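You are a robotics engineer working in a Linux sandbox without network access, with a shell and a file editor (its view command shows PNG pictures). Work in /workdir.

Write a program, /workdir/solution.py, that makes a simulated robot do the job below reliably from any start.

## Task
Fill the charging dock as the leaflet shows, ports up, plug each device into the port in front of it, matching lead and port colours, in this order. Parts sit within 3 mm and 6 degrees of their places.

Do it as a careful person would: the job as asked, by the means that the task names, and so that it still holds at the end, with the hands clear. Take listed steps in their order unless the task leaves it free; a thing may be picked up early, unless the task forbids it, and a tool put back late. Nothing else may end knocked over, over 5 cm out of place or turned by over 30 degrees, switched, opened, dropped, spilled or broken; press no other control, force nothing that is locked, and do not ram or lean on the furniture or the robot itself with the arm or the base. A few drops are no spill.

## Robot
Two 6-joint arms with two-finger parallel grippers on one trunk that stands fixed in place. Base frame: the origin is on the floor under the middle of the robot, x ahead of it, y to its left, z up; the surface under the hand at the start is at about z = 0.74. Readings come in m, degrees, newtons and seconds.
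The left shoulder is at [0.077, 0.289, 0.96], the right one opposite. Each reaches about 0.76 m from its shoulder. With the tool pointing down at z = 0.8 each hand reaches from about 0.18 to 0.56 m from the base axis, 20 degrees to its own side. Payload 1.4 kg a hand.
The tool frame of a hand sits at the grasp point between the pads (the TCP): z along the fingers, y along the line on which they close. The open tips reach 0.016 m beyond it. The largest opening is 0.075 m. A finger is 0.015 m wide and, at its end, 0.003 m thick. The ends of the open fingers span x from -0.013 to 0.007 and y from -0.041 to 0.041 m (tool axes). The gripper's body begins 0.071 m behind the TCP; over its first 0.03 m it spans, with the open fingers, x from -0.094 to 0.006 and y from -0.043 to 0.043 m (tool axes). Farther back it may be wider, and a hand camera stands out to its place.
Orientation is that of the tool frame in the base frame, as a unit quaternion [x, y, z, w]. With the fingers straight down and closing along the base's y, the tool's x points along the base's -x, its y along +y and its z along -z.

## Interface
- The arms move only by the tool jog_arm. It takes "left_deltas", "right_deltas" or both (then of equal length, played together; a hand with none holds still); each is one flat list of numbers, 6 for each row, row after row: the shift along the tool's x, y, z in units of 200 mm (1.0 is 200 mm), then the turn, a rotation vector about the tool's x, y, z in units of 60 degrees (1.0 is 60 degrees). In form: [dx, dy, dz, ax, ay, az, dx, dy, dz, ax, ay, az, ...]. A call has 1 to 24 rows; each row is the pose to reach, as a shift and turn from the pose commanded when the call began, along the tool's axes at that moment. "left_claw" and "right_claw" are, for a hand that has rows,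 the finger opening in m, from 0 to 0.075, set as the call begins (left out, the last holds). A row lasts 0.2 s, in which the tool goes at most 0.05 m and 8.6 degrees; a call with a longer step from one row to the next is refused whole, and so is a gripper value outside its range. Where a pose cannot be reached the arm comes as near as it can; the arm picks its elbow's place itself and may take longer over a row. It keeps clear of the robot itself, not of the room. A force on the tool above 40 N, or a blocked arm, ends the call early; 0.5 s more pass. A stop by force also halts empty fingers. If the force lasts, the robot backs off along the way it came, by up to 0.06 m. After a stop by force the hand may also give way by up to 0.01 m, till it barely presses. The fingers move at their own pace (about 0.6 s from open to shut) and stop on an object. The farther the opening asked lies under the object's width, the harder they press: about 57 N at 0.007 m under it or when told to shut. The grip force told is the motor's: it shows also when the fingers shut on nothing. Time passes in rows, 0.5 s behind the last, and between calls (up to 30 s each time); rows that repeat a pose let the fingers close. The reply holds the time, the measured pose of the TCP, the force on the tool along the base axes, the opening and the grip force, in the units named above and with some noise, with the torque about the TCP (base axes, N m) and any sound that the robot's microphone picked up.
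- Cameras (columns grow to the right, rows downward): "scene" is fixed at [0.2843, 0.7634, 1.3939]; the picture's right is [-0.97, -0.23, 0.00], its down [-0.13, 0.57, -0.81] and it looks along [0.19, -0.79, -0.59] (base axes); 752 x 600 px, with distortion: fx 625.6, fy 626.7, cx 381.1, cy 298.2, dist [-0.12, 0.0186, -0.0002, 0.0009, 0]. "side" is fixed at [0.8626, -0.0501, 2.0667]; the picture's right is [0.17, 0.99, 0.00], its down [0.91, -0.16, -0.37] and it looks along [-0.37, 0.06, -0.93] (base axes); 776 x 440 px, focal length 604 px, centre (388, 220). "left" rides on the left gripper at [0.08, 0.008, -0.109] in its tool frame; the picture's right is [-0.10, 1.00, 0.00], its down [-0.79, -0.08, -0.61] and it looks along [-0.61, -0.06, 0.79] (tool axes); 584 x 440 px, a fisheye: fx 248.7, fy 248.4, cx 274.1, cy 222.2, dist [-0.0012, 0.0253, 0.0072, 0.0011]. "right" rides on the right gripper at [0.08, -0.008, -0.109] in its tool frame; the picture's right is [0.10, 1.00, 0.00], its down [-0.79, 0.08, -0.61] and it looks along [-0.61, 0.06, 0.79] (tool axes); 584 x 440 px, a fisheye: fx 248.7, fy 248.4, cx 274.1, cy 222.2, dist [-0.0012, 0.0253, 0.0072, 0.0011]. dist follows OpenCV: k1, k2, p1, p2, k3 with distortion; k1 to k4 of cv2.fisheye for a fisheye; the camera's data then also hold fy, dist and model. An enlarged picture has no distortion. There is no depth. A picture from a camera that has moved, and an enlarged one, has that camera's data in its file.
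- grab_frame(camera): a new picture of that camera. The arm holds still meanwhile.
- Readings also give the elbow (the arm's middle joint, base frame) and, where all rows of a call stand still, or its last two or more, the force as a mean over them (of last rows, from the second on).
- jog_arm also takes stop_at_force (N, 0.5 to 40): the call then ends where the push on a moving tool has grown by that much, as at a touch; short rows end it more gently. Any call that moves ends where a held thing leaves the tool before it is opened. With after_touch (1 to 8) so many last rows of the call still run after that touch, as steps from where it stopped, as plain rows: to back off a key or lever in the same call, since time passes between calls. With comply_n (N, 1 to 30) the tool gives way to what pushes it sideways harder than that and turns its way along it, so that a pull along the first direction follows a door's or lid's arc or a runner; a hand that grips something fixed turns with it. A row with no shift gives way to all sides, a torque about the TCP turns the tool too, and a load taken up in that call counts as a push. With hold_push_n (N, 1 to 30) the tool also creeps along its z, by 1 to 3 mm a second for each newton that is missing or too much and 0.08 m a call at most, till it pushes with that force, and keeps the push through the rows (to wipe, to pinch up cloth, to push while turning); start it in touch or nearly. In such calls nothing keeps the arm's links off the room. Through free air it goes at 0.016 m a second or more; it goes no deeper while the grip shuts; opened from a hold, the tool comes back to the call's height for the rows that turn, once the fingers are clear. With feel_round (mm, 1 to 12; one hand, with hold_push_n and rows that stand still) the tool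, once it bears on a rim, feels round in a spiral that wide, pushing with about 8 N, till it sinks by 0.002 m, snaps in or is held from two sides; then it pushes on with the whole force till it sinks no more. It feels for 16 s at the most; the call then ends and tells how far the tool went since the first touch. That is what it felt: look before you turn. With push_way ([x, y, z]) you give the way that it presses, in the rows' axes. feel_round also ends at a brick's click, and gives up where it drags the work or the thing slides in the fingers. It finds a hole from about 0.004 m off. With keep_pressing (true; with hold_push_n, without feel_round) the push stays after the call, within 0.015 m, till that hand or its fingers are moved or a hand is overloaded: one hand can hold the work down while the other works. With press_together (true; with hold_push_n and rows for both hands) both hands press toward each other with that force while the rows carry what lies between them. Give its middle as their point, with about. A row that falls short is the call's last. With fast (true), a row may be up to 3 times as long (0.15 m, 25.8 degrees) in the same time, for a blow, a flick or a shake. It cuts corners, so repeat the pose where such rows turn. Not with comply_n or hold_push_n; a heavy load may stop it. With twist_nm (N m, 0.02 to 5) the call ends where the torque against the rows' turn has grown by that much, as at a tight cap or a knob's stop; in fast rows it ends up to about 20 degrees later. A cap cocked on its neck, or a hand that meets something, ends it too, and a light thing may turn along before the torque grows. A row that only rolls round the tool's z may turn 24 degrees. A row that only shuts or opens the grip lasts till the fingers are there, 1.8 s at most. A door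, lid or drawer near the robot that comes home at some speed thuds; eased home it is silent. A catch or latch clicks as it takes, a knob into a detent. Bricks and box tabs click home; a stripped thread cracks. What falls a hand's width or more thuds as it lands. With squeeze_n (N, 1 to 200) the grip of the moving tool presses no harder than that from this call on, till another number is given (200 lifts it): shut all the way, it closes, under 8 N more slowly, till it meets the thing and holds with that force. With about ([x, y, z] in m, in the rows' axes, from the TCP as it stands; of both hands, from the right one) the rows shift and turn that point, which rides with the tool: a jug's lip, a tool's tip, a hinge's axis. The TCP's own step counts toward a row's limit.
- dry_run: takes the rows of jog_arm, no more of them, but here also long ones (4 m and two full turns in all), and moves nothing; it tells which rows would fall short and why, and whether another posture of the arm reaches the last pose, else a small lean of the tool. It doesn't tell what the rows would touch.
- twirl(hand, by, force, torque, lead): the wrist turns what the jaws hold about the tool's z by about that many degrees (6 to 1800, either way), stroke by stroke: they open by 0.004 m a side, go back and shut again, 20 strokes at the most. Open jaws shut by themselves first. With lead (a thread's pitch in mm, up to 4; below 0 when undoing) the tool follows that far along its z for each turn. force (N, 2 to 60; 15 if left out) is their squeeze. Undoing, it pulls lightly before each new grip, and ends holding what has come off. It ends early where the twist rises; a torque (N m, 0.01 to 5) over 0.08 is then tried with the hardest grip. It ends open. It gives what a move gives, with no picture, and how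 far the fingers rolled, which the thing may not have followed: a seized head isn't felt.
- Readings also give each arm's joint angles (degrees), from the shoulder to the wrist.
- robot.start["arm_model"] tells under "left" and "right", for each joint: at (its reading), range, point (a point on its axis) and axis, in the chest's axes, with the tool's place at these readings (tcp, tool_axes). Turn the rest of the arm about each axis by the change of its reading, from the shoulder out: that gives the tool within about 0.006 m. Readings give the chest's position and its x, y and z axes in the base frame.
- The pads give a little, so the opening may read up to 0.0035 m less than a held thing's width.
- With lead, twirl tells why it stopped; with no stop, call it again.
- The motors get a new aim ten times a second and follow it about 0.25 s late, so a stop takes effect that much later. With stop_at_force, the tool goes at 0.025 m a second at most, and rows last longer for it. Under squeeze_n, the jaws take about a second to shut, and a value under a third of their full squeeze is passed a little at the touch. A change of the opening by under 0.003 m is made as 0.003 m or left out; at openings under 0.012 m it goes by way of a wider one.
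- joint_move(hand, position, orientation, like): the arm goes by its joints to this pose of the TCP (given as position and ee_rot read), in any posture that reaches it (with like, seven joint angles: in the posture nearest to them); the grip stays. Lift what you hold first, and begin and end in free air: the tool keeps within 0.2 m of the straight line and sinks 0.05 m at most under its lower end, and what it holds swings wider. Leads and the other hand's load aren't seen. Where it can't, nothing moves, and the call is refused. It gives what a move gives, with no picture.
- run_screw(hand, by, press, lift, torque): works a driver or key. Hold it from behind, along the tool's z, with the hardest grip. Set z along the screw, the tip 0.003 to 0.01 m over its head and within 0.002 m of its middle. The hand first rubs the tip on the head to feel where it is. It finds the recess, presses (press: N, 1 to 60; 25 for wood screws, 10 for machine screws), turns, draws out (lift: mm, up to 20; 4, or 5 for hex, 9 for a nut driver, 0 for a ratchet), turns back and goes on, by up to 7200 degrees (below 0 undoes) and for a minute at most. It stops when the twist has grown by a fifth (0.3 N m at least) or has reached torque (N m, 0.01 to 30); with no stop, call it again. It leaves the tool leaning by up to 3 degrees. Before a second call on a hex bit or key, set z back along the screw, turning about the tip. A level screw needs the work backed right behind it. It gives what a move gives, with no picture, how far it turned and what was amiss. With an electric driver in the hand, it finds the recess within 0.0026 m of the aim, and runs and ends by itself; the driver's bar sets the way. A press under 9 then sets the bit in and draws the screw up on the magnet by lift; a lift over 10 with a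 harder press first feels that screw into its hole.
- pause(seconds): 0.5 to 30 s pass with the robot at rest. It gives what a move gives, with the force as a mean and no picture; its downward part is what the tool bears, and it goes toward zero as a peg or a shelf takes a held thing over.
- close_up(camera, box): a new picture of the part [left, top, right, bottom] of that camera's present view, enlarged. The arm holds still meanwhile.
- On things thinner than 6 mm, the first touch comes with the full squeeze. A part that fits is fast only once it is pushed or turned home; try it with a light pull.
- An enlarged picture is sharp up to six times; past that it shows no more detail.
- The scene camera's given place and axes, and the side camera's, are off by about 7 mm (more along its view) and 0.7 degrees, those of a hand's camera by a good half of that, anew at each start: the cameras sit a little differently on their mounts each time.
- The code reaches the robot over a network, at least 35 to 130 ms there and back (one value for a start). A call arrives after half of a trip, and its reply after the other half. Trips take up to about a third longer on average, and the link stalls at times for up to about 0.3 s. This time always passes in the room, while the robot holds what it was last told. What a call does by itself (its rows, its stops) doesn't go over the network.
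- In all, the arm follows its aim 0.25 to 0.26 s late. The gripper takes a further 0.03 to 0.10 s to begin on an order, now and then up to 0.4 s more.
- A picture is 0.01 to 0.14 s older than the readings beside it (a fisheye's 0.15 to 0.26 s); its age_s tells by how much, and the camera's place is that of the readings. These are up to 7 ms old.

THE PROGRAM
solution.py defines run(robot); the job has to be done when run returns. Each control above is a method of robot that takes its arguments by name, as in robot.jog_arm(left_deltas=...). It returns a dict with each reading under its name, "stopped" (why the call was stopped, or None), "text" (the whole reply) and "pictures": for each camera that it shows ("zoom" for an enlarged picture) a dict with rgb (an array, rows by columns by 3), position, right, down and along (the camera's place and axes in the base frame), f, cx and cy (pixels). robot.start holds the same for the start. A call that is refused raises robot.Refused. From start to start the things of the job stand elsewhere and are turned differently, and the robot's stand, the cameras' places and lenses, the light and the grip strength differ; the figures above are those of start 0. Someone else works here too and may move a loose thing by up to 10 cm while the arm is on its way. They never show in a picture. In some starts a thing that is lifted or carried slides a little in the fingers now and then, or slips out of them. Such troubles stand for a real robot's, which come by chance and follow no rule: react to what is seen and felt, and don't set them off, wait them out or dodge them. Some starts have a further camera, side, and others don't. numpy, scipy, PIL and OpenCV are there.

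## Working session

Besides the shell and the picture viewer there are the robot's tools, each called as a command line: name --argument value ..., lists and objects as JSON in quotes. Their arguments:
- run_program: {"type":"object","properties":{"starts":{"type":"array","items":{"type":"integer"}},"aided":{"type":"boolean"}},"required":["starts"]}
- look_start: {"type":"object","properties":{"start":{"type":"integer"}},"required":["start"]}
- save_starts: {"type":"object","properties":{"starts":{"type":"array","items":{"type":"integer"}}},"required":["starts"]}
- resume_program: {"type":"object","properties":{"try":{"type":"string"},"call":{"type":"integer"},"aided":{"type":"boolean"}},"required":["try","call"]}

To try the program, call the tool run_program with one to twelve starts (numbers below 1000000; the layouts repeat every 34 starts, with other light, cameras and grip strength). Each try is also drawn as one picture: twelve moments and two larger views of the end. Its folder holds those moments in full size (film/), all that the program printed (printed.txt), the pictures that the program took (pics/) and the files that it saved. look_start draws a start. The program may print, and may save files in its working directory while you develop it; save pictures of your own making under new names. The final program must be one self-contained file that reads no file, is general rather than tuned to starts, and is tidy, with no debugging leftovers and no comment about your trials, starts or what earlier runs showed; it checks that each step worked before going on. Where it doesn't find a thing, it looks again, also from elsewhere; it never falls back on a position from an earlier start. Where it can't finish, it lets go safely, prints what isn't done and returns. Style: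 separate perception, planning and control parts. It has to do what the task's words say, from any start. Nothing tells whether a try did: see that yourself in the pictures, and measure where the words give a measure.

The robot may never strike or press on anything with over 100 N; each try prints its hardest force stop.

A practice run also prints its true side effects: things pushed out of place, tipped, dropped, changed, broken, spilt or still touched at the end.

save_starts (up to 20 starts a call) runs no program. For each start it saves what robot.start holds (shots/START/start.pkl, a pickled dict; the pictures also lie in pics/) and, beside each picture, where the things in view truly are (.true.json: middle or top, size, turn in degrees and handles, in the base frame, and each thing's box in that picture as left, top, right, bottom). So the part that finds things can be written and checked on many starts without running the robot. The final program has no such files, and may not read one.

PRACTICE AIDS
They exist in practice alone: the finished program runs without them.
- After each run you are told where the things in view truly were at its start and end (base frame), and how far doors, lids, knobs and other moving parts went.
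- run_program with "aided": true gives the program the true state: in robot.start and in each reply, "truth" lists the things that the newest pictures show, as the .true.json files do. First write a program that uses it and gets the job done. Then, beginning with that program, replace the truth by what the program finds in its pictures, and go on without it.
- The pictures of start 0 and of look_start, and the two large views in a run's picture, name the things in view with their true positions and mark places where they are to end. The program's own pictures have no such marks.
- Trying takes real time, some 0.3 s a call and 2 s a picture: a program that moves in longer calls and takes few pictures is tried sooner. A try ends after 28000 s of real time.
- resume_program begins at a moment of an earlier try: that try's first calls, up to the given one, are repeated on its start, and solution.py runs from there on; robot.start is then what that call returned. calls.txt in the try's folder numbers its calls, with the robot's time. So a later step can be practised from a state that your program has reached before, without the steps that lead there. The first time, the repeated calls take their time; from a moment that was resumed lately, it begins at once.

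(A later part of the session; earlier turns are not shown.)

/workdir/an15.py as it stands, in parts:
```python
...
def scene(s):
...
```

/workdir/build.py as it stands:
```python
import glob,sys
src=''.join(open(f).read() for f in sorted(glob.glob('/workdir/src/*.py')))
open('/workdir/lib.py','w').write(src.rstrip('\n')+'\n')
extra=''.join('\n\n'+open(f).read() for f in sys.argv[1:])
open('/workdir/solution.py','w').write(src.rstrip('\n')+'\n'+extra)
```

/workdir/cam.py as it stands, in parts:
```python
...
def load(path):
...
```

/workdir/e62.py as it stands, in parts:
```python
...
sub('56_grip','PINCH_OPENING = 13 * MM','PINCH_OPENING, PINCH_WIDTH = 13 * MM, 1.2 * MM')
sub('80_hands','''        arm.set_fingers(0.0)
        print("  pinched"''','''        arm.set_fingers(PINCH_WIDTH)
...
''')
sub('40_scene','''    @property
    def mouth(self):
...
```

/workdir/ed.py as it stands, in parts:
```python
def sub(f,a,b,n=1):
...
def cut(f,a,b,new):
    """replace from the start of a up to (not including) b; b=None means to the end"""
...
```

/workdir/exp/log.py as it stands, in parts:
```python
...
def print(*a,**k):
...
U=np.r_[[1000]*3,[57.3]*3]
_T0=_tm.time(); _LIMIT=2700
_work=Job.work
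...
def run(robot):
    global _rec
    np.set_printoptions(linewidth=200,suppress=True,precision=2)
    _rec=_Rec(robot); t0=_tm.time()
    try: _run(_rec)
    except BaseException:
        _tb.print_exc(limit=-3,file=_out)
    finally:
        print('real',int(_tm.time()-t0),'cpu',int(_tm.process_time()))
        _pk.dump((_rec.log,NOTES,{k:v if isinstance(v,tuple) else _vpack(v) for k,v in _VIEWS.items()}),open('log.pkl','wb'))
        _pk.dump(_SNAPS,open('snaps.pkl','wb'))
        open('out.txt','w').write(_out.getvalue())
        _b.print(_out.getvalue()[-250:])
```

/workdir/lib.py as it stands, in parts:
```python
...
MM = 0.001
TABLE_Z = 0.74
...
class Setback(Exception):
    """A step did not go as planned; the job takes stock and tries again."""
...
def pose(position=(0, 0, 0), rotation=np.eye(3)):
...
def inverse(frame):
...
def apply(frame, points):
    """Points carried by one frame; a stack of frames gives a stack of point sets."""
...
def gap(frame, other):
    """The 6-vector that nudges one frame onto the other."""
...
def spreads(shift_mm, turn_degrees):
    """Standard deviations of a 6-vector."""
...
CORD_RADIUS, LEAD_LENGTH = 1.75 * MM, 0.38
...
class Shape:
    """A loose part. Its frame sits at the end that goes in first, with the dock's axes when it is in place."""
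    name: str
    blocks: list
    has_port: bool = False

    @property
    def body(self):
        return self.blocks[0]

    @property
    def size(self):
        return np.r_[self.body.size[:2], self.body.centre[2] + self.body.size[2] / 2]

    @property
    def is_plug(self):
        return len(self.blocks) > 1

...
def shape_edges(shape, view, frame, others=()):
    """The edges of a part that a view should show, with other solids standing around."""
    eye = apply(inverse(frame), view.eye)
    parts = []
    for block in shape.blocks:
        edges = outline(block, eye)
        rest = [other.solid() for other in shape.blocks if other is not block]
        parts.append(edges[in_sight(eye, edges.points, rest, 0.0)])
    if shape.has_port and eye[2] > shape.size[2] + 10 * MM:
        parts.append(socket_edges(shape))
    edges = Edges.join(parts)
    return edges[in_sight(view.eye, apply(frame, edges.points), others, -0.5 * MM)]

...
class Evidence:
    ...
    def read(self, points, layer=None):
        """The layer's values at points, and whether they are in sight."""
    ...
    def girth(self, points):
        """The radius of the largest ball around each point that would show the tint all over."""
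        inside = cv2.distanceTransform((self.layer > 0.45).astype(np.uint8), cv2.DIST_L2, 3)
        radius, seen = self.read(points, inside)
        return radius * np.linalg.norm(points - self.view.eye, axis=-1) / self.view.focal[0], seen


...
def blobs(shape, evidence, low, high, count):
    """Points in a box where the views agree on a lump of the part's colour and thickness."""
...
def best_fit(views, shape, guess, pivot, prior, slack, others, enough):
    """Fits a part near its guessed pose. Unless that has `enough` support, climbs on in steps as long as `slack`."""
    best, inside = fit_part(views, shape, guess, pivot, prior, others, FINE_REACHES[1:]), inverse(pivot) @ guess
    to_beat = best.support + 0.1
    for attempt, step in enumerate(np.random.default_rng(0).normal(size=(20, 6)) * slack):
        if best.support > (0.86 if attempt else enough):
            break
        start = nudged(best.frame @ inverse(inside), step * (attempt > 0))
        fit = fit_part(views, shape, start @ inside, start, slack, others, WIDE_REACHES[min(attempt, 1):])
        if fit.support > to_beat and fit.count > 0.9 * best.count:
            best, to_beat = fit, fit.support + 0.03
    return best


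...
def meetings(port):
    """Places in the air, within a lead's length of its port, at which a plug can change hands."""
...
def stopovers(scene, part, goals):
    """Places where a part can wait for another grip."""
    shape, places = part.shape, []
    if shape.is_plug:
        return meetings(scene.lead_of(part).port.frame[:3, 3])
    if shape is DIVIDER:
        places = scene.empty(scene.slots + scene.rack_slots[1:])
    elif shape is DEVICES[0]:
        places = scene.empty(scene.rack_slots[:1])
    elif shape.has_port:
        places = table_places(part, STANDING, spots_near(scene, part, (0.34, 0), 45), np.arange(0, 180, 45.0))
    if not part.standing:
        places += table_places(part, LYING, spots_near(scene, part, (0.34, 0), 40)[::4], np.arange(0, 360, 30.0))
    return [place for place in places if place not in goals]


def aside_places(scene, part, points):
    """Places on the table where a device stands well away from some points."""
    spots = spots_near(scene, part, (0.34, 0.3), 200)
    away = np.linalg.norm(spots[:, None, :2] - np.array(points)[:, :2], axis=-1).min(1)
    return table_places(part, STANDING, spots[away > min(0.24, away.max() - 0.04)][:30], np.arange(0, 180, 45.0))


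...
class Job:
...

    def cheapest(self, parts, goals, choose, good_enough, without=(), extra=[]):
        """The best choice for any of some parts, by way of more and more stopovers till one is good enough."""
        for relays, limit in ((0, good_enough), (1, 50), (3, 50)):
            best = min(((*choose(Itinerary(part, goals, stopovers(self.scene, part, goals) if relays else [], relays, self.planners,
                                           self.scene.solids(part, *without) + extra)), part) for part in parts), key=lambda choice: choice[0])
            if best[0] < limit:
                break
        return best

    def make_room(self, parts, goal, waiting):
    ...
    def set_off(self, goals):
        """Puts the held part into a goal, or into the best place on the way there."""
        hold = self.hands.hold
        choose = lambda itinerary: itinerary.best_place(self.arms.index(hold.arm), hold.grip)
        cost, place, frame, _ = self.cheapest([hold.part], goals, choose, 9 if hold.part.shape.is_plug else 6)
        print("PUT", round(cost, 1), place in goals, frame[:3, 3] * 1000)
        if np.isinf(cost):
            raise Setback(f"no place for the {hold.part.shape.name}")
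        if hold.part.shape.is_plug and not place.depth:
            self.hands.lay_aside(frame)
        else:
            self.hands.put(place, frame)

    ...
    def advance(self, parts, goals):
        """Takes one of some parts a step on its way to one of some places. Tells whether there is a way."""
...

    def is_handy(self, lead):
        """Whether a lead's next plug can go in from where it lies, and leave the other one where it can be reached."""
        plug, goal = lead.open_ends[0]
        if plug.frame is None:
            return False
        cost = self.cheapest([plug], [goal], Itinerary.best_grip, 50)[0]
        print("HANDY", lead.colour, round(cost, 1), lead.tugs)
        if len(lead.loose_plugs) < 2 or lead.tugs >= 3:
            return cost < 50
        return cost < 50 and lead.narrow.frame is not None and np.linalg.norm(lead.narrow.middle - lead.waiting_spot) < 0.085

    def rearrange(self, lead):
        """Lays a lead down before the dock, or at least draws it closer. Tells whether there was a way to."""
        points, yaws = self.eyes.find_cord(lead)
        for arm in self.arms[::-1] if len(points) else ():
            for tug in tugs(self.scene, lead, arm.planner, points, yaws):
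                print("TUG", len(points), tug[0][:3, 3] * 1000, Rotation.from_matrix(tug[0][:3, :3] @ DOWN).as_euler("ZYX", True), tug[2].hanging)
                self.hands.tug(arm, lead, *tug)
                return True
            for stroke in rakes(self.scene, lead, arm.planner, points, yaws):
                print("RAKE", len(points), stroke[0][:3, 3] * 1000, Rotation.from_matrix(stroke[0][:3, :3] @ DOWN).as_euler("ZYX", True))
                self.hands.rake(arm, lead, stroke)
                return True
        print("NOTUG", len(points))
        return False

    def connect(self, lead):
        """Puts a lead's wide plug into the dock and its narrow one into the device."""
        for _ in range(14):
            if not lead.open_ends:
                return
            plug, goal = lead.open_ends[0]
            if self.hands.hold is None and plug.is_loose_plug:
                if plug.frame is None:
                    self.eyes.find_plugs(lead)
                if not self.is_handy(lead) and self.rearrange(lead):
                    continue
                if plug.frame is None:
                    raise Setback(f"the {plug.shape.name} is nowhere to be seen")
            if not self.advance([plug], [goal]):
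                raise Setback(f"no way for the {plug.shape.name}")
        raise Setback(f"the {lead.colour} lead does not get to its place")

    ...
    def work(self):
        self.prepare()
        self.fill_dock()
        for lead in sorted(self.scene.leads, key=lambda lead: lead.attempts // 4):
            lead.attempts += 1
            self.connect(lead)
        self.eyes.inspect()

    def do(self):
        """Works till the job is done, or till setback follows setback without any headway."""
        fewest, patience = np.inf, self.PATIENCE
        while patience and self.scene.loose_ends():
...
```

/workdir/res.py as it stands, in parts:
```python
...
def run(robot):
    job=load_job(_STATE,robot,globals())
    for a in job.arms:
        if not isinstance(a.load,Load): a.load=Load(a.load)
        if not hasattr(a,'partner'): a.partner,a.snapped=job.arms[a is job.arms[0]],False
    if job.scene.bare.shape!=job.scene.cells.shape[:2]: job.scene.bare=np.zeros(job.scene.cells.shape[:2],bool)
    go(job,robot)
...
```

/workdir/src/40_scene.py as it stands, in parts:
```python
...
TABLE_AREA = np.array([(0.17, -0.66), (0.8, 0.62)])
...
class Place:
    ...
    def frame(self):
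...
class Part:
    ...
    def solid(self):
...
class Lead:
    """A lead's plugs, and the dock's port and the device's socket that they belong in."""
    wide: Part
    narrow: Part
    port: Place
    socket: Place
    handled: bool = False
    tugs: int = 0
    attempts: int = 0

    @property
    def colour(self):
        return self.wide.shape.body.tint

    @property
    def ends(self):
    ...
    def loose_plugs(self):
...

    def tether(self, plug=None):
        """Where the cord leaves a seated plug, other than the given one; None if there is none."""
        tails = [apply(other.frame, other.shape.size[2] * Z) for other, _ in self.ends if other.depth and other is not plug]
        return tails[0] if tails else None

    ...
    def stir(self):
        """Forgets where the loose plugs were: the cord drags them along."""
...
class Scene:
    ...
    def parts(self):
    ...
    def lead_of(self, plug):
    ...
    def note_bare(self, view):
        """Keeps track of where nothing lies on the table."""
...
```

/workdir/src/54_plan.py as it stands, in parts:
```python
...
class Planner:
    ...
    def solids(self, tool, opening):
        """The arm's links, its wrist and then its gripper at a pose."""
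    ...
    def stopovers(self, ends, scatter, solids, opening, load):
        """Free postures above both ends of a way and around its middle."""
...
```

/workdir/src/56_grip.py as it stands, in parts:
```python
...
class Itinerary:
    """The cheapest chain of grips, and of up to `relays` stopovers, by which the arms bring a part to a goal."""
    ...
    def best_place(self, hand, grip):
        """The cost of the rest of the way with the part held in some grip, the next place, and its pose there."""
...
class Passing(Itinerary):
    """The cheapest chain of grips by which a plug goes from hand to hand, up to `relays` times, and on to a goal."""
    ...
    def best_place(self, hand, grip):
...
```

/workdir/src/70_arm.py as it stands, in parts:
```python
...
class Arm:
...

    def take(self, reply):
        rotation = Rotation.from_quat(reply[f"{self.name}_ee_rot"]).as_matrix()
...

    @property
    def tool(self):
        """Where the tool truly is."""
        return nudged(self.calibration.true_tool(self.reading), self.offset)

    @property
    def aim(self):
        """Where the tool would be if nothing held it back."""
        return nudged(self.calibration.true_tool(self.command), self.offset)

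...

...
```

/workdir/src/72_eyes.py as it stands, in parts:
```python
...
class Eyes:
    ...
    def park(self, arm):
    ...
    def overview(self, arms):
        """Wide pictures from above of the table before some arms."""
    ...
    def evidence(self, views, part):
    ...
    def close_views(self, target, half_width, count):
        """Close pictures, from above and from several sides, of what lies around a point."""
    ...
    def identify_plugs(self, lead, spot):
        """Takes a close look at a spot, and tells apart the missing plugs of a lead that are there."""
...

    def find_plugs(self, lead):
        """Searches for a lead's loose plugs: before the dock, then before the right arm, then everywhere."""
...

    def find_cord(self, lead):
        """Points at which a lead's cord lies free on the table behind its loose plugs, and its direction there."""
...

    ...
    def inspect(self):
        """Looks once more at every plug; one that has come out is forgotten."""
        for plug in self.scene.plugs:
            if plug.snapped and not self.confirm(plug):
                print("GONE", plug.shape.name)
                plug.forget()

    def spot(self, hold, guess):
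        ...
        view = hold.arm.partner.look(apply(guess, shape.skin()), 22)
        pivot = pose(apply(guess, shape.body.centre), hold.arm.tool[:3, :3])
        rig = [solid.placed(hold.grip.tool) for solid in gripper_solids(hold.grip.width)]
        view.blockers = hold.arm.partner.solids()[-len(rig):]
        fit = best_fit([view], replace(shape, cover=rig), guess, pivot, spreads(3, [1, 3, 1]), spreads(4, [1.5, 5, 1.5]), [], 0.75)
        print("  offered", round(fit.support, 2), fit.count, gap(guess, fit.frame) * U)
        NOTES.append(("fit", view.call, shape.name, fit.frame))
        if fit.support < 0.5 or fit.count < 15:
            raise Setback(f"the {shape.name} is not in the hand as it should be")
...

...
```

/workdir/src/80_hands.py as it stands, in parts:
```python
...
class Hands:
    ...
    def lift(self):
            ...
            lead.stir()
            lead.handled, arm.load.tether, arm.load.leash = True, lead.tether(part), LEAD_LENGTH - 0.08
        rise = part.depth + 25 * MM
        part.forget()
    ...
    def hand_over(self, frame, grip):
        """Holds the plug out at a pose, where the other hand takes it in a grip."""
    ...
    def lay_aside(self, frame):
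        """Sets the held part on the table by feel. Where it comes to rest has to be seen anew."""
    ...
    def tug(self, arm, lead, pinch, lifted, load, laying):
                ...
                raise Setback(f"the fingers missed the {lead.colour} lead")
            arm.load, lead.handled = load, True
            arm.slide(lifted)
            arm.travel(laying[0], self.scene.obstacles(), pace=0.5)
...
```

```bash
cd /workdir && cp -r src src_ctx10 && cat ed.py && cat > e1.py <<'EOF'
from ed import *
sub('10_parts','''    """A loose part. Its frame sits at the end that goes in first, with the dock's axes when it is in place."""
    name: str
    blocks: list
    has_port: bool = False
''','''    """A loose part. Its frame sits at the end that goes in first, with the dock's axes when it is in place.

    `cover` are solids that go with it and may hide it.
    """
    name: str
    blocks: list
    has_port: bool = False
    cover: tuple = ()
''')
sub('20_view','''        rest = [other.solid() for other in shape.blocks if other is not block]
''','''        rest = [*shape.cover, *(other.solid() for other in shape.blocks if other is not block)]
''')
sub('90_job','''    def cheapest(self, parts, goals, choose, good_enough, without=(), extra=[]):
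        """The best choice for any of some parts, by way of more and more stopovers till one is good enough."""
        for relays, limit in ((0, good_enough), (1, 50), (3, 50)):
            best = min(((*choose(Itinerary(part, goals, stopovers(self.scene, part, goals) if relays else [], relays, self.planners,
                                           self.scene.solids(part, *without) + extra)), part) for part in parts), key=lambda choice: choice[0])
            if best[0] < limit:
                break
        return best
''','''    def cheapest(self, parts, goals, choose, good_enough, without=(), extra=[]):
        """The best choice for any of some parts, by way of more and more stopovers till one is good enough."""
        for relays in (0, 2) if parts[0].shape.is_plug else (0, 1, 3):
            plans = (itinerary(self.scene, part, goals, relays, self.planners, self.scene.solids(part, *without) + extra) for part in parts)
            best = min(((*choose(plan), plan.part) for plan in plans), key=lambda choice: choice[0])
            if best[0] < (50 if relays else good_enough):
                break
        return best
''')
sub('58_places','''    shape, places = part.shape, []
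    if shape.is_plug:
        return meetings(scene.lead_of(part).port.frame[:3, 3])
''','''    shape, places = part.shape, []
''')
sub('58_places','''def aside_places(''','''def itinerary(scene, part, goals, relays, planners, obstacles):
    """A part's way to some goals, with up to `relays` changes of grip: a plug changes hands, anything else is set down."""
    if relays and part.shape.is_plug:
        return Passing(part, goals, meetings(scene.lead_of(part).port.frame[:3, 3]), relays, planners, obstacles)
    return Itinerary(part, goals, stopovers(scene, part, goals) if relays else [], relays, planners, obstacles)


def aside_places(''')
sub('90_job','''        choose = lambda itinerary: itinerary.best_place(self.arms.index(hold.arm), hold.grip)
''','''        choose = lambda plan: plan.best_place(self.arms.index(hold.arm), hold.grip)
''')
sub('90_job','''        if hold.part.shape.is_plug and not place.depth:
            self.hands.lay_aside(frame)
''','''        if place.taking:
            print("PASS", hold.arm.name, frame[:3, 2], place.taking.tool[:3, 3] * 1000, place.taking.tool[:3, 2])
            self.hands.hand_over(frame, place.taking)
''')
cut('90_job','    def is_handy(','    def rearrange(','')
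sub('90_job','''        for _ in range(14):
''','''        for _ in range(18):
''')
sub('90_job','''                if not self.is_handy(lead) and self.rearrange(lead):
''','''                if (plug.frame is None or not lead.is_laid_out) and self.rearrange(lead):
''')
sub('90_job','''            if not self.advance([plug], [goal]):
                raise Setback(f"no way for the {plug.shape.name}")
        raise''','''            if not self.advance([plug], [goal]) and not (plug.is_loose_plug and self.rearrange(lead)):
                raise Setback(f"no way for the {plug.shape.name}")
        raise''')
sub('90_job','''            self.connect(lead)
        self.eyes.inspect()
''','''            self.connect(lead)
        for arm in self.arms:
            self.eyes.park(arm)
        if any("pop" in arm.heard for arm in self.arms):
            self.eyes.inspect()
''')
sub('72_eyes','''        """Looks once more at every plug; one that has come out is forgotten."""
''','''        """Looks once more at every plug; one that has come out is forgotten."""
        for arm in self.arms:
            arm.heard.discard("pop")
''')
sub('40_scene','''    handled: bool = False
''','''    haunt: np.ndarray = None
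''')
sub('40_scene','''    """A lead's plugs, and the dock's port and the device's socket that they belong in."""''',
'''    """A lead's plugs, the dock's port and the device's socket that they belong in, and the `haunt` to look for them first."""''')
sub('40_scene','''    def tether(self, plug=None):''','''    @property
    def is_laid_out(self):
        """Whether the narrow plug will stay within reach when the wide one is taken to its port."""
        if len(self.loose_plugs) < 2 or self.tugs >= 3:
            return True
        return self.narrow.frame is not None and np.linalg.norm(self.narrow.middle - self.waiting_spot) < 0.085

    def tether(self, plug=None):''')
sub('80_hands','''            lead.handled, arm.load.tether, arm.load.leash = True, lead.tether(part), LEAD_LENGTH - 0.08
''','''            lead.haunt = lead.port.frame[:3, 3] * (1, 1, 0) + (-0.1, -0.1, TABLE_Z)
            arm.load.tether, arm.load.leash = lead.tether(part), LEAD_LENGTH - 0.08
''')
sub('80_hands','''            arm.load, lead.handled = load, True
''','''            arm.load, lead.haunt = load, lead.waiting_spot - 0.02 * lead.outward
''')
cut('72_eyes','    def find_plugs(','    def find_cord(','''    def sweeps(self, lead):
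        """Sets of pictures, each with the corners of the area that it is good for: at a lead's haunt, before the dock, everywhere."""
        if lead.haunt is not None:
            for middle, half_width in ((lead.haunt, 0.09), (lead.waiting_spot - 0.08 * lead.outward, 0.16)):
                yield self.close_views(middle, half_width, 3), middle[:2] + np.c_[[-1.2, 1.2]] * half_width
        for arms in (self.arms[1:], self.arms):
            yield self.overview(arms), TABLE_AREA

    def find_plugs(self, lead):
        """Searches for a lead's loose plugs, farther and farther afield."""
        lead.stir()
        for views, (low, high) in self.sweeps(lead):
            looked_at = []
            for view in views[::-1]:
                self.scene.note_bare(view)
            for spot in blobs(lead.narrow.shape, self.evidence(views, lead.loose_plugs[0]), (*low, TABLE_Z + 4 * MM), (*high, TABLE_Z + 0.07), 5):
                if lead.can_reach(spot) and all(np.linalg.norm(spot - other) > 0.03 for other in looked_at):
                    looked_at.append(spot)
                    print("  spot", lead.colour, spot * 1000)
                    self.identify_plugs(lead, spot)
                if all(plug.frame is not None for plug in lead.loose_plugs):
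                    return
        if all(plug.frame is None for plug in lead.loose_plugs):
            raise Setback(f"the {lead.colour} lead is nowhere to be seen")

''')
sub('40_scene','''    @property
    def tips(self):''','''    def can_reach(self, point):
        return self.tether() is None or np.linalg.norm(point - self.tether()) < LEAD_LENGTH

    @property
    def tips(self):''')
sub('34_search','''        """The radius of the largest ball around each point that would show the tint all over."""
        inside = cv2.distanceTransform((self.layer > 0.45).astype(np.uint8), cv2.DIST_L2, 3)
        radius, seen = self.read(points, inside)
        return radius * np.linalg.norm(points - self.view.eye, axis=-1) / self.view.focal[0], seen
''','''        """The radius of the largest ball close to each point that would show the tint all over."""
        inside = cv2.distanceTransform((self.layer > 0.45).astype(np.uint8), cv2.DIST_L2, 3)
        scales = self.view.focal[0] / np.linalg.norm(points - self.view.eye, axis=-1)
        radius, seen = self.read(points, ndimage.maximum_filter(inside, int(4 * MM * np.median(scales)) | 1))
        return radius / scales, seen
''')
EOF
python3 e1.py && grep -n "handled" src/*.py; sed -i 's/_LIMIT=2700/_LIMIT=5400/' exp/log.py
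python3 - <<'EOF'
s=open('/workdir/res.py').read()
s=s.replace("""    if job.scene.bare.shape""","""        if not hasattr(a,'heard'):
            a.heard=set()
            for p in job.scene.plugs: p.snapped=bool(p.depth)
            for l in job.scene.leads:
                if l.handled: l.haunt=l.port.frame[:3,3]*(1,1,0)+(-0.1,-0.1,TABLE_Z)
    if job.scene.bare.shape""")
open('/workdir/res.py','w').write(s)
EOF
cat an22.py; python3 build.py exp/log.py; python3 sl.py '024*'
```

```text
def sub(f,a,b,n=1):
    f='/workdir/src/'+f+'.py'; s=open(f).read(); assert s.count(a)>=1,(f,a); assert n!=1 or s.count(a)==1,('many',f,a); open(f,'w').write(s.replace(a,b))
def cut(f,a,b,new):
    """replace from the start of a up to (not including) b; b=None means to the end"""
    f='/workdir/src/'+f+'.py'; s=open(f).read(); assert s.count(a)==1,(f,a,s.count(a)); i=s.index(a); j=len(s) if b is None else s.index(b,i+1); open(f,'w').write(s[:i]+new+s[j:])
def add(f,new): open('/workdir/src/'+f+'.py','a').write(new)
import sys,pickle,time
from rp import *
import lib
from lib import *
exec(open('exp/snap.py').read())
def job_at(r,call=None):
    sn=pickle.load(open(r.d+'/snaps.pkl','rb')); k=max(c for c in sn if call is None or c<=call) if call is None or any(c<=call for c in sn) else min(sn)
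    J=load_job(sn[k],None,vars(lib))
    if J.scene.bare.shape!=J.scene.cells.shape[:2]: J.scene.bare=np.zeros(J.scene.cells.shape[:2],bool)
    for a in J.arms:
        if not hasattr(a,'partner'): a.partner,a.snapped=J.arms[a is J.arms[0]],False
    return J
if __name__=='__main__':
    r=Run('018_start4'); J=job_at(r)
    ks=[k for k in r.files if r.log[k][0]=='grab_frame' and 45<k<73]
    views=[r.view(k) for k in ks]; print(ks)
    part=J.scene.devices[1]; part.frame=None
    ev=J.eyes.evidence(views,part); shape=part.shape
    corners = (*TABLE_AREA[0], TABLE_Z + 3 * MM), (*TABLE_AREA[1], TABLE_Z + shape.size[2])
    print(blobs(shape,ev,*corners,20)*1000)
    for st,tb in ((STANDING,False),(LYING,True)):
        for sc,f,flat in search(shape,ev,*corners,st,tb):
            t=time.time()
            fit=fit_part(views,shape,f,pose(apply(f,shape.body.centre)),spreads([8,8,1],[.5,.5,10]),J.scene.solids(part),WIDE_REACHES[:4])
            print(round(sc,2),flat,apply(f,shape.body.centre)*1000,round(fit.support,2),fit.count,apply(fit.frame,shape.body.centre)*1000,round(time.time()-t,1))
start34 |510| tug tug 582:WrL37 OK 627:NrL12 OK <701 white lead is nowhere to be seen> <742 white lead is nowhere to be seen> rake tug 845:WwR37 OK 878:WwR-33 <889 right arm was stopped: out of reach> OK <972 white lead is nowhere to be seen> tug 1041:WbR37 OK 1082:NbR29 1085:NbR20 (1097 calls 2700 cpu 241)
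start35 |377| tug 418:WrL37 OK 466:NrL-22 OK tug tug 580:WwL37 OK <679 white lead is nowhere to be seen> 690:NwR-0 rel 712:NwR0 rel 738:NwR0 rel 762:NwR0 rel 786:NwR0 rel 809:NwR0 rel 831:NwR0 rel 853:NwR0 rel 875:NwR0 rel 897:NwR0 rel 920:NwR0 rel 942:NwR0 rel 964:NwR0 rel 987:NwR0 rel <999 white lead does not get to its place> 1009:NwR0 rel 1031:NwR0 rel 1053:NwR0 rel 1075:NwR0 rel (1089 calls 2701 cpu 284)
start39 |433| tug 474:WrR37 OK 518:NrR12 <553 right arm was stopped: stopped in row 5> <586 right arm was stopped: stopped in row 3> aside 609:NrR29 <640 right arm was stopped: stopped in row 5> x x x <731 right arm was stopped: stopped in row 5> aside <753 white lead is out of sight> tug 799:WwR37 OK <883 white lead is nowhere to be seen> <926 white lead is nowhere to be seen> <971 white lead is nowhere to be seen> tug (1008 calls 2701 cpu 238)
start40 <282 left arm was stopped: stopped in row 5 > |442| tug 478:WrR37 OK <515 right arm was stopped: out of reach> 525:NrR-4 OK 560:NrR-26 568:NrR-25 <582 right arm was stopped: out of reach> rel <588 right arm was stopped: stopped in row 5> aside 604:NrR23 607:NrR29 x OK tug 720:WwR37 OK <806 white lead is nowhere to be seen> <811 right arm was stopped: out of reach> <871 white lead is nowhere to be seen> <876 right arm was stopped: out of reach> tug 930:WbR37 OK (969 calls 2701 cpu 246)
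start42 |426| tug 463:WrR37 OK 507:NrR-25 rel 528:NrR29 OK 559:NrR-25 <578 narrow red plug is not in hand as i> <587 narrow red plug is not in hand as i> aside rel <596 right arm was stopped: stopped in row 1> aside 611:NrR0 rel 633:NrR29 OK rake tug 745:WwR37 OK <792 white lead is out of sight> <802 white lead is out of sight> <813 white lead is out of sight> <823 white lead is out of sight> tug 871:WbR37 <900 right arm was stopped: stopped in row 5> <924 right arm was stopped: stopped in row 5> aside (947 calls 2705 cpu 244)
start43 |428| tug 470:WrR37 OK 514:NrR-20 rel 535:NrL20 OK tug 652:WwR37 x OK 717:NwR-20 rel 739:NwR29 OK tug 831:WbR37 <859 right arm was stopped: stopped in row 5> rel 877:WbR25 884:WbR38 887:WbR36 OK 933:NbR-5 <961 right arm was stopped: stopped in row 5> <983 right arm was stopped: stopped in row 5> aside (985 calls 2708 cpu 209)
start46 |556| tug 602:WrR37 OK 661:NrL12 OK tug 748:WwR37 OK 844:NwR0 850:NwR-16 rel <926 white lead is nowhere to be seen> 986:NwR0 rel 1062:NwR0 rel 1152:NwR0 rel 1222:NwR0 rel (1235 calls 2703 cpu 286)
start49 <203 left arm was stopped: out of reach> <372 no way for divider> <394 no way for divider> <414 no way for divider> <436 no way for divider> <458 no way for divider> <478 no way for divider> <501 no way for divider>
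start54 |337| tug tug tug 442:WrL37 OK 490:NrL-22 <510 narrow red plug is not where it was> 521:NrR-20 rel tug 576:NrL20 OK 609:NrL-25 <632 left arm was stopped: out of reach> <633 no place for narrow red plug> aside notug <717 no way for narrow red plug> <749 white lead is nowhere to be seen> <780 white lead is nowhere to be seen> tug 861:WwR37 OK 905:NwR0 rel 927:NwR29 x (982 calls 2700 cpu 254)
start58 |362| tug 398:WrL37 OK 444:NrL-22 447:NrL-14 <463 narrow red plug is not where it was> notug <480 no way for narrow red plug> notug <496 no way for narrow red plug> notug <512 no way for narrow red plug> <551 white lead is out of sight> tug rake tug <735 white lead is nowhere to be seen> tug tug tug 947:WwL-22 rel tug tug tug 1065:WwL37 OK 1108:NwR12 (1126 calls 2703 cpu 328)
start61 |475| 480:WrR29 rel 503:WrR37 OK 544:NrR12 OK 574:NrR-26 <606 right arm was stopped: out of reach> <607 no place for narrow red plug> aside <610 no place for narrow red plug> aside <612 no place for narrow red plug> aside aside <615 right arm was stopped: stopped in row 9> aside tug <647 right arm was stopped: stopped in row 4> rake tug 743:WwR37 <781 right arm was stopped: stopped in row 5> aside END Not in place: narrow red plug, wide white plug, narrow white plug, wide b (788 calls 2050 cpu 194)
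start62 <395 no free way for arm> <396 no free way for arm> |526| tug 568:WrL37 OK 613:NrL21 x OK 664:NrL-51 <684 narrow red plug is not in hand as i> <693 left arm was stopped: out of reach> aside 714:NrR29 x x x x x x x <908 narrow red plug does not go in> x x x (1011 calls 2702 cpu 185)
```

```bash
cd /workdir && cat > exp/go_lead.py <<'EOF'
def go(job,robot):
    global _LIMIT
    _LIMIT=420
    job.connect(next(l for l in job.scene.leads if l.open_ends))
EOF
python3 res.py 024_start35 690 exp/go_lead.py | cut -c1-100
```

```text
024_start35 index 690 call 690 snaps [64, 71, 99, 108, 161, 170, 186, 194, 210, 218, 245, 254, 263, 
```

resume_program --try "024_start35" --call 690

```text
start 35: the program ran to its end; ended at 1231 s after 0 calls; force stops 0; side effects: none; picture: runs/026_start35/film.png
truly, at the start (base frame, m): dock divider middle [0.443, 0.4, 0.775], turned -94.0 degrees; dock divider middle [0.44, 0.364, 0.775], turned -94.0 degrees; dock divider middle [0.438, 0.328, 0.775], turned -94.0 degrees; dock divider middle [0.436, 0.292, 0.775], turned -94.0 degrees; dock divider middle [0.433, 0.256, 0.775], turned -94.0 degrees; small phone middle [0.431, 0.22, 0.807], turned -94.0 degrees; big battery pack middle [0.583, 0.325, 0.792], turned 57.0 degrees; slim battery pack middle [0.564, -0.087, 0.786], turned 11.0 degrees; pocket speaker middle [0.407, 0.153, 0.78], turned -155.0 degrees; short red lead middle [0.326, -0.214, 0.742]; wide red plug middle [0.353, -0.116, 0.744], turned -26.0 degrees; narrow red plug middle [0.386, -0.134, 0.744], turned -26.0 degrees; short white lead middle [0.621, -0.258, 0.742]; wide white plug middle [0.66, -0.164, 0.744], turned -33.0 degrees; narrow white plug middle [0.691, -0.186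, 0.744], turned -34.0 degrees; short blue lead middle [0.542, -0.244, 0.746]
truly, at the end (base frame, m): dock divider middle [0.502, -0.112, 0.79], turned -90.0 degrees; dock divider middle [0.502, -0.056, 0.79], turned -90.0 degrees; dock divider middle [0.502, 0.0, 0.79], turned -90.0 degrees; dock divider middle [0.502, 0.056, 0.79], turned -91.0 degrees; dock divider middle [0.502, 0.111, 0.79], turned -90.0 degrees; small phone middle [0.503, 0.086, 0.816], turned -90.0 degrees; big battery pack middle [0.503, 0.027, 0.806], turned 90.0 degrees; slim battery pack middle [0.502, -0.029, 0.8], turned 90.0 degrees; pocket speaker middle [0.502, -0.084, 0.794], turned 90.0 degrees; short red lead middle [0.453, 0.121, 0.885]; wide red plug middle [0.432, 0.084, 0.785], turned 91.0 degrees; narrow red plug middle [0.502, 0.087, 0.888], turned -90.0 degrees; short white lead middle [0.405, 0.064, 0.778]; wide white plug middle [0.432, 0.028, 0.785], turned 90.0 degrees; narrow white plug middle [0.34, -0.033, 0.746], turned 127.0 degrees; short blue lead middle [0.542, -0.244, 0.746]
elf.robot.jog_arm(**{f"{self.name}_deltas": deltas}, **options)
  File "solution.py", line 2961, in call
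    if _tm.time()-_T0>_LIMIT: raise KeyboardInterrupt
                              ^^^^^^^^^^^^^^^^^^^^^^^
KeyboardInterrupt
[0] real 11 cpu 12
```

```bash
cd /workdir && sed -i 's/^    global _rec$/    global _rec,_T0\n    _T0=_tm.time()/' exp/log.py && python3 res.py 024_start35 690 exp/go_lead.py | cut -c1-60
```

```text
024_start35 index 690 call 690 snaps [64, 71, 99, 108, 161, 
```

resume_program --try "024_start35" --call 690

```text
start 35: the program ran to its end; ended at 1349 s after 52 calls; force stops 0; side effects: none; picture: runs/027_start35/film.png
truly, at the start (base frame, m): dock divider middle [0.443, 0.4, 0.775], turned -94.0 degrees; dock divider middle [0.44, 0.364, 0.775], turned -94.0 degrees; dock divider middle [0.438, 0.328, 0.775], turned -94.0 degrees; dock divider middle [0.436, 0.292, 0.775], turned -94.0 degrees; dock divider middle [0.433, 0.256, 0.775], turned -94.0 degrees; small phone middle [0.431, 0.22, 0.807], turned -94.0 degrees; big battery pack middle [0.583, 0.325, 0.792], turned 57.0 degrees; slim battery pack middle [0.564, -0.087, 0.786], turned 11.0 degrees; pocket speaker middle [0.407, 0.153, 0.78], turned -155.0 degrees; short red lead middle [0.326, -0.214, 0.742]; wide red plug middle [0.353, -0.116, 0.744], turned -26.0 degrees; narrow red plug middle [0.386, -0.134, 0.744], turned -26.0 degrees; short white lead middle [0.621, -0.258, 0.742]; wide white plug middle [0.66, -0.164, 0.744], turned -33.0 degrees; narrow white plug middle [0.691, -0.186, 0.744], turned -34.0 degrees; short blue lead middle [0.542, -0.244, 0.746]
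truly, at the end (base frame, m): dock divider middle [0.502, -0.112, 0.79], turned -90.0 degrees; dock divider middle [0.502, -0.056, 0.79], turned -90.0 degrees; dock divider middle [0.502, 0.0, 0.79], turned -90.0 degrees; dock divider middle [0.502, 0.056, 0.79], turned -91.0 degrees; dock divider middle [0.502, 0.111, 0.79], turned -90.0 degrees; small phone middle [0.503, 0.086, 0.816], turned -90.0 degrees; big battery pack middle [0.502, 0.027, 0.806], turned 90.0 degrees; slim battery pack middle [0.502, -0.029, 0.8], turned 90.0 degrees; pocket speaker middle [0.502, -0.084, 0.794], turned 90.0 degrees; short red lead middle [0.453, 0.121, 0.885]; wide red plug middle [0.432, 0.084, 0.785], turned 91.0 degrees; narrow red plug middle [0.502, 0.087, 0.888], turned -90.0 degrees; short white lead middle [0.501, 0.048, 0.857]; wide white plug middle [0.432, 0.028, 0.785], turned 89.0 degrees; narrow white plug middle [0.503, 0.027, 0.868], turned 91.0 degrees; short blue lead middle [0.542, -0.244, 0.746]
[46]   press 10 [ 0.69 -1.47 -1.08 -0.11 -0.52 -0.13] [ 2.2 -2.2 13.7] set()
[47]   press 15 [ 1.36 -1.61 -4.67 -0.22 -0.77 -0.1 ] [ 0.6 -1.8 20.3] {'snap'}
[50]   down [-0.77 -0.84 -0.22 -0.1   0.06 -0.13] [ 5.3 -4.1  1.6] True
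[52] real 271 cpu 30
```

```bash
cd /workdir; cat runs/027_start35/out.txt; cat fits.py | head -30
```

```text
[0] PICK narrow white plug 17.0 right [ 54.45 -37.    -0.  ] 0.016
[3]   measure narrow white plug 0.4 63 0.62 [ 0.12  0.04  1.51 -0.17 -1.54 -0.6 ]
[5]   measure narrow white plug 0.6 88 1.0 [-1.43 -0.4   0.21  0.21  0.25  2.48]
[7]   measure narrow white plug 0.5 81 0.59 [  1.02  -1.11   7.45  -0.41   0.96 -26.85]
[12]   gripped 7.0 7.5 [-4.6 -3.5 11.7]
[13] PUT 9.3 False [320.    -7.32 930.  ]
[13] PASS right [0.33 0.7  0.63] [ 3.38 -0.   36.45] [-0.42  0.   -0.91]
[17]   offered 0.73 55 [-13.56   0.27 -11.78   0.55  -1.13  -0.48]
[20]   offered 0.57 43 [ 1.25  0.3   3.11  0.   -0.95  0.3 ]
[22]   taken 11.0 12.9 [ 3.1 -1.2 -0.3]
[24] PUT 0.5 True [498.32  24.95 851.5 ]
[26]   WATCH 38 38 [-0.16 -0.87  0.48] 0.05
[29]    socket 0.99 4 [-0.56  1.4 ]
[29]   gauge narrow white plug 1 0.74 96 1.0 [13.95  0.07  8.66  0.22 -0.73 -1.2 ]
[30]    socket 1.0 4 [-0.64 -0.14]
[30]   side 0.58 68 [-0.13  0.   -0.06  0.09  3.39  0.13]
[30]   align [14.76 -0.37 16.07  0.63  2.42 -0.97]
[32]    socket 0.99 4 [ 2.02 -0.68]
[32]   gauge narrow white plug 1 0.75 97 1.0 [ 0.13  0.03  0.39  0.07 -0.23  0.25]
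[33]    socket 1.0 4 [-0.57 -0.13]
[33]   side 0.54 59 [-2.11  0.13 -1.56 -0.02 -0.5  -0.01]
[33]   align [-3.08  2.68  7.16 -0.07 -0.61  0.37]
[35]   home [ 0.11  0.01  6.05  0.11 -0.13 -0.19] [ 6.7 -4.4  1.4]
[36]   home [-1.57  0.64  7.14  0.14  0.09 -0.07] [ 9.  -6.   2.2]
[37]   home [ 0.85 -0.27  2.67  0.11 -0.13 -0.19] [ 5.8 -3.3  0.9]
[38]    anchor 0.88 38 [ 3.54 -1.57 -0.69  0.01 -0.02 -0.15]
[38]   gauge narrow white plug 1 0.83 108 1.0 [ 3.06 -0.12  2.39  0.19  1.63 -0.98]
[39]    socket 1.0 4 [-0.57 -0.15]
[39]   side 0.57 60 [-3.79 -0.16 -2.66 -0.44 -1.32 -0.39]
[40]   home [ 0.2  -0.52  4.77  0.1   0.16 -0.28] [-10.1   6.2  -0.6]
[41]   home [-0.6   0.09  2.97  0.1   0.16 -0.28] [-6.7  4.6  0.4]
[42]   home [ 0.83  0.36  0.77 -0.01  0.03 -0.26] [ 6.9 -4.6  2. ]
[43]   home [ 0.23 -0.22  1.77  0.01  0.05 -0.15] [-4.3  2.4 -0.3]
[44]   dip [-0.38 -0.62  5.59  0.15  0.17 -0.06] [ 1.1 -0.6  2.4]
[45]   press 5 [-0.3  -1.19  2.92  0.25 -0.08 -0.08] [ 1.1 -1.7  9.4] set()
[46]   press 10 [ 0.69 -1.47 -1.08 -0.11 -0.52 -0.13] [ 2.2 -2.2 13.7] set()
[47]   press 15 [ 1.36 -1.61 -4.67 -0.22 -0.77 -0.1 ] [ 0.6 -1.8 20.3] {'snap'}
[50]   down [-0.77 -0.84 -0.22 -0.1   0.06 -0.13] [ 5.3 -4.1  1.6] True
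[52] real 271 cpu 30
import sys
from rp import *
from lib import *
SH={s.name:s for s in (DIVIDER,RACK,*DEVICES,*WIDE_PLUGS,*NARROW_PLUGS)}
def show(r,calls,cols=3,w=520,out='pics/a.png',crop=False):
    ims=[]
    for c in calls:
        v=r.view(c); im=v.rgb.copy(); P=None
        for n in r.notes:
            if n[0]=='fit' and n[1]==c:
                P=apply(n[3],shape_edges(SH[n[2]],v,n[3]).points); draw(v,P,im=im)
        for n in r.tagged('dock'): draw(v,apply(n[1],DOCK_EDGES.points),(255,0,255),im=im)
        ims.append(label(im,c))
    tile(ims,out,cols,w)
if __name__=='__main__':
    r=Run(sys.argv[1]); show(r,[int(x) for x in sys.argv[4:]],int(sys.argv[2]),int(sys.argv[3]))
```

```bash
cd /workdir && python3 fits.py 027_start35 3 520 3 5 7 17 20 29 30 38 39
```

```text
(no output)
```

View /workdir/pics/a.png

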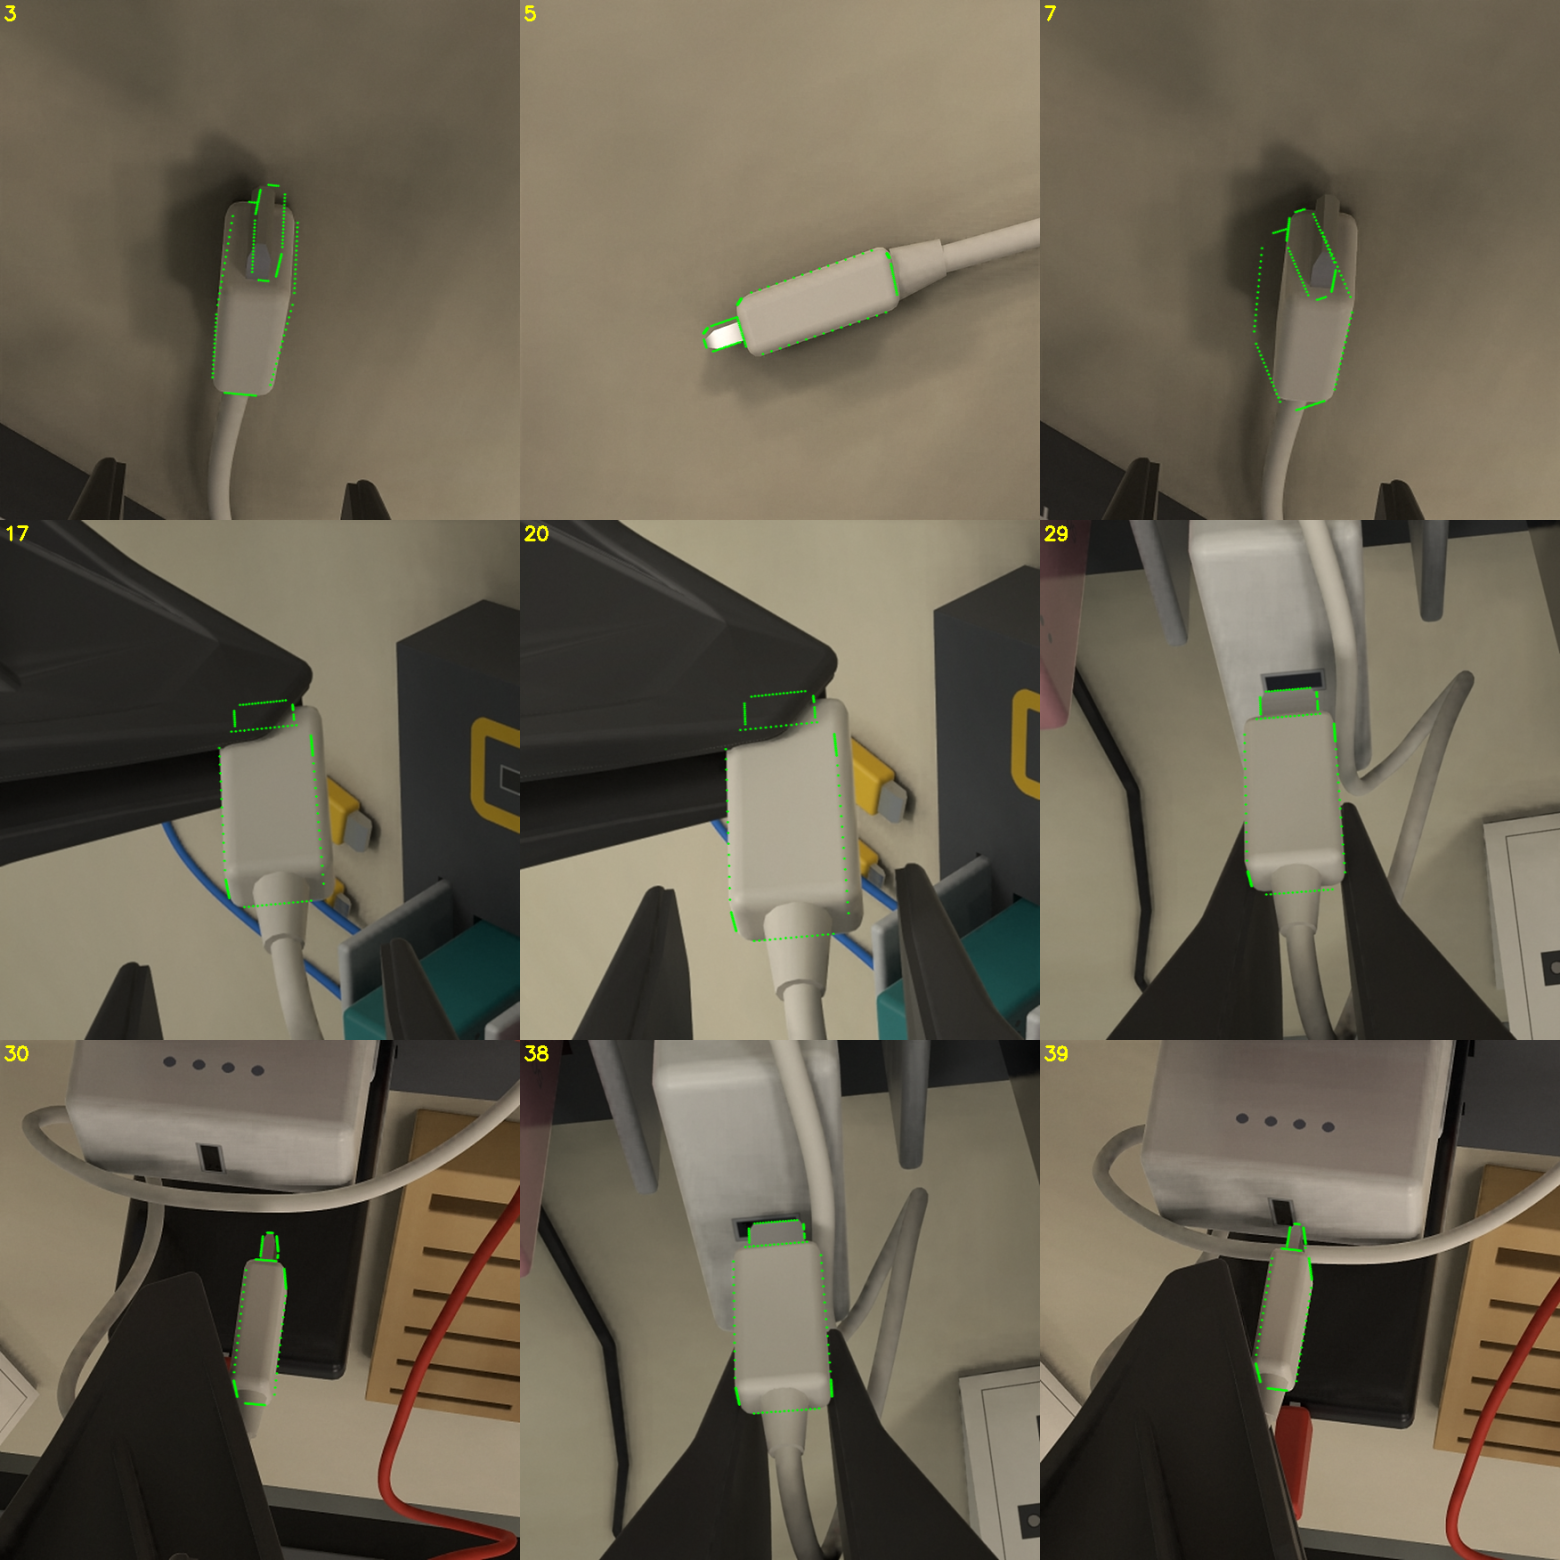

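```bash
cd /workdir && cat > e1.py <<'EOF'
from ed import *
sub('72_eyes','''        pivot = pose(apply(guess, shape.body.centre), hold.arm.tool[:3, :3])
''','''        pivot = pose(apply(guess, shape.body.centre), view.frame[:3, :3])
''')
sub('72_eyes','''spreads(3, [1, 3, 1]), spreads(4, [1.5, 5, 1.5]), [], 0.75)
        print("  offered", round(fit.support, 2), fit.count, gap(guess, fit.frame) * U)''','''spreads([3, 3, 0.6], 1.5), spreads([4, 4, 0.6], 3), [], 0.7)
        print("  offered", round(fit.support, 2), fit.count, gap(pivot, fit.frame @ inverse(guess) @ pivot) * U)''')
sub('72_eyes','''        if fit.support < 0.5 or fit.count < 15:''','''        if fit.support < 0.4 or fit.count < 15:''')
sub('36_fit','''        if fit.support > to_beat and fit.count > 0.9 * best.count:
            best, to_beat = fit, fit.support + 0.03
''','''        merit = fit.support - 0.008 * np.sum((gap(pivot, fit.frame @ inverse(inside)) / slack) ** 2)
        if merit > to_beat and fit.count > 0.9 * best.count:
            best, to_beat = fit, merit + 0.03
''')
EOF
python3 e1.py; python3 build.py exp/log.py; python3 sm.py 024_start49 60 400 | grep -E "PICK|PUT|ROOM|SETB|EARLY|find|rack" | cut -c1-170
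```

```text
[63] PICK divider 11 left [ -4 -30 -0 ] 0.016 m0.75/1.0 PUT relay a t d-0.03 m0.86/1.0
[90] PICK divider 6 right [ 0 -40 0] 0.016 m0.86/1.0 PUT goal a t t t t t t t a t t d-0.05 m0.84/0.98
[184] PICK divider 11 left [ -4 -53 -0 ] 0.016 m0.89/1.0
[188] PICK divider 11 left [ -7 -44 -0] 0.016 m0.86/0.88 PUT relay a a
[203] SETBACK the left arm was stopped: out of reach PUT relay a t t t d-0.18 m0.86/1.0
[238] PICK divider 11 right [ 0 -40 -0] 0.016 m0.84/1.0 PUT relay a t t d-0.71 m0.95/1.0
[273] PICK divider 5 right [ -0 -20 0] 0.016 m1.0/1.0 PUT goal a t t d0.59 m0.73/1.0
[306] PICK divider 7 left [ -4 -53 -0 ] 0.016 m0.95/1.0 PUT goal a t d-1.37 m0.79/1.0
[331] ROOM phone
[331] PICK phone 6 left [ -4 -40 -0 ] 0.016 m0.64/1.0 PUT goal a t t t d-1.06 m0.79/1.0
[372] SETBACK no way for the divider
[394] SETBACK no way for the divider
```

```bash
cd /workdir && ls runs/024_start49/film | head -20; python3 - <<'EOF'
from PIL import Image
import glob
fs=sorted(glob.glob('/workdir/runs/024_start49/film/*'))
ims=[Image.open(f).convert('RGB') for f in (fs[0],fs[-1])]
o=Image.new('RGB',(sum(i.width for i in ims),max(i.height for i in ims)))
x=0
for i in ims: o.paste(i,(x,0)); x+=i.width
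o.thumbnail((1400,700)); o.save('/workdir/pics/a.png')
EOF
```

```text
00_0s.png
01_37s.png
02_80s.png
03_133s.png
04_193s.png
05_266s.png
06_372s.png
07_513s.png
08_675s.png
09_761s.png
10_816s.png
11_869s.png
```

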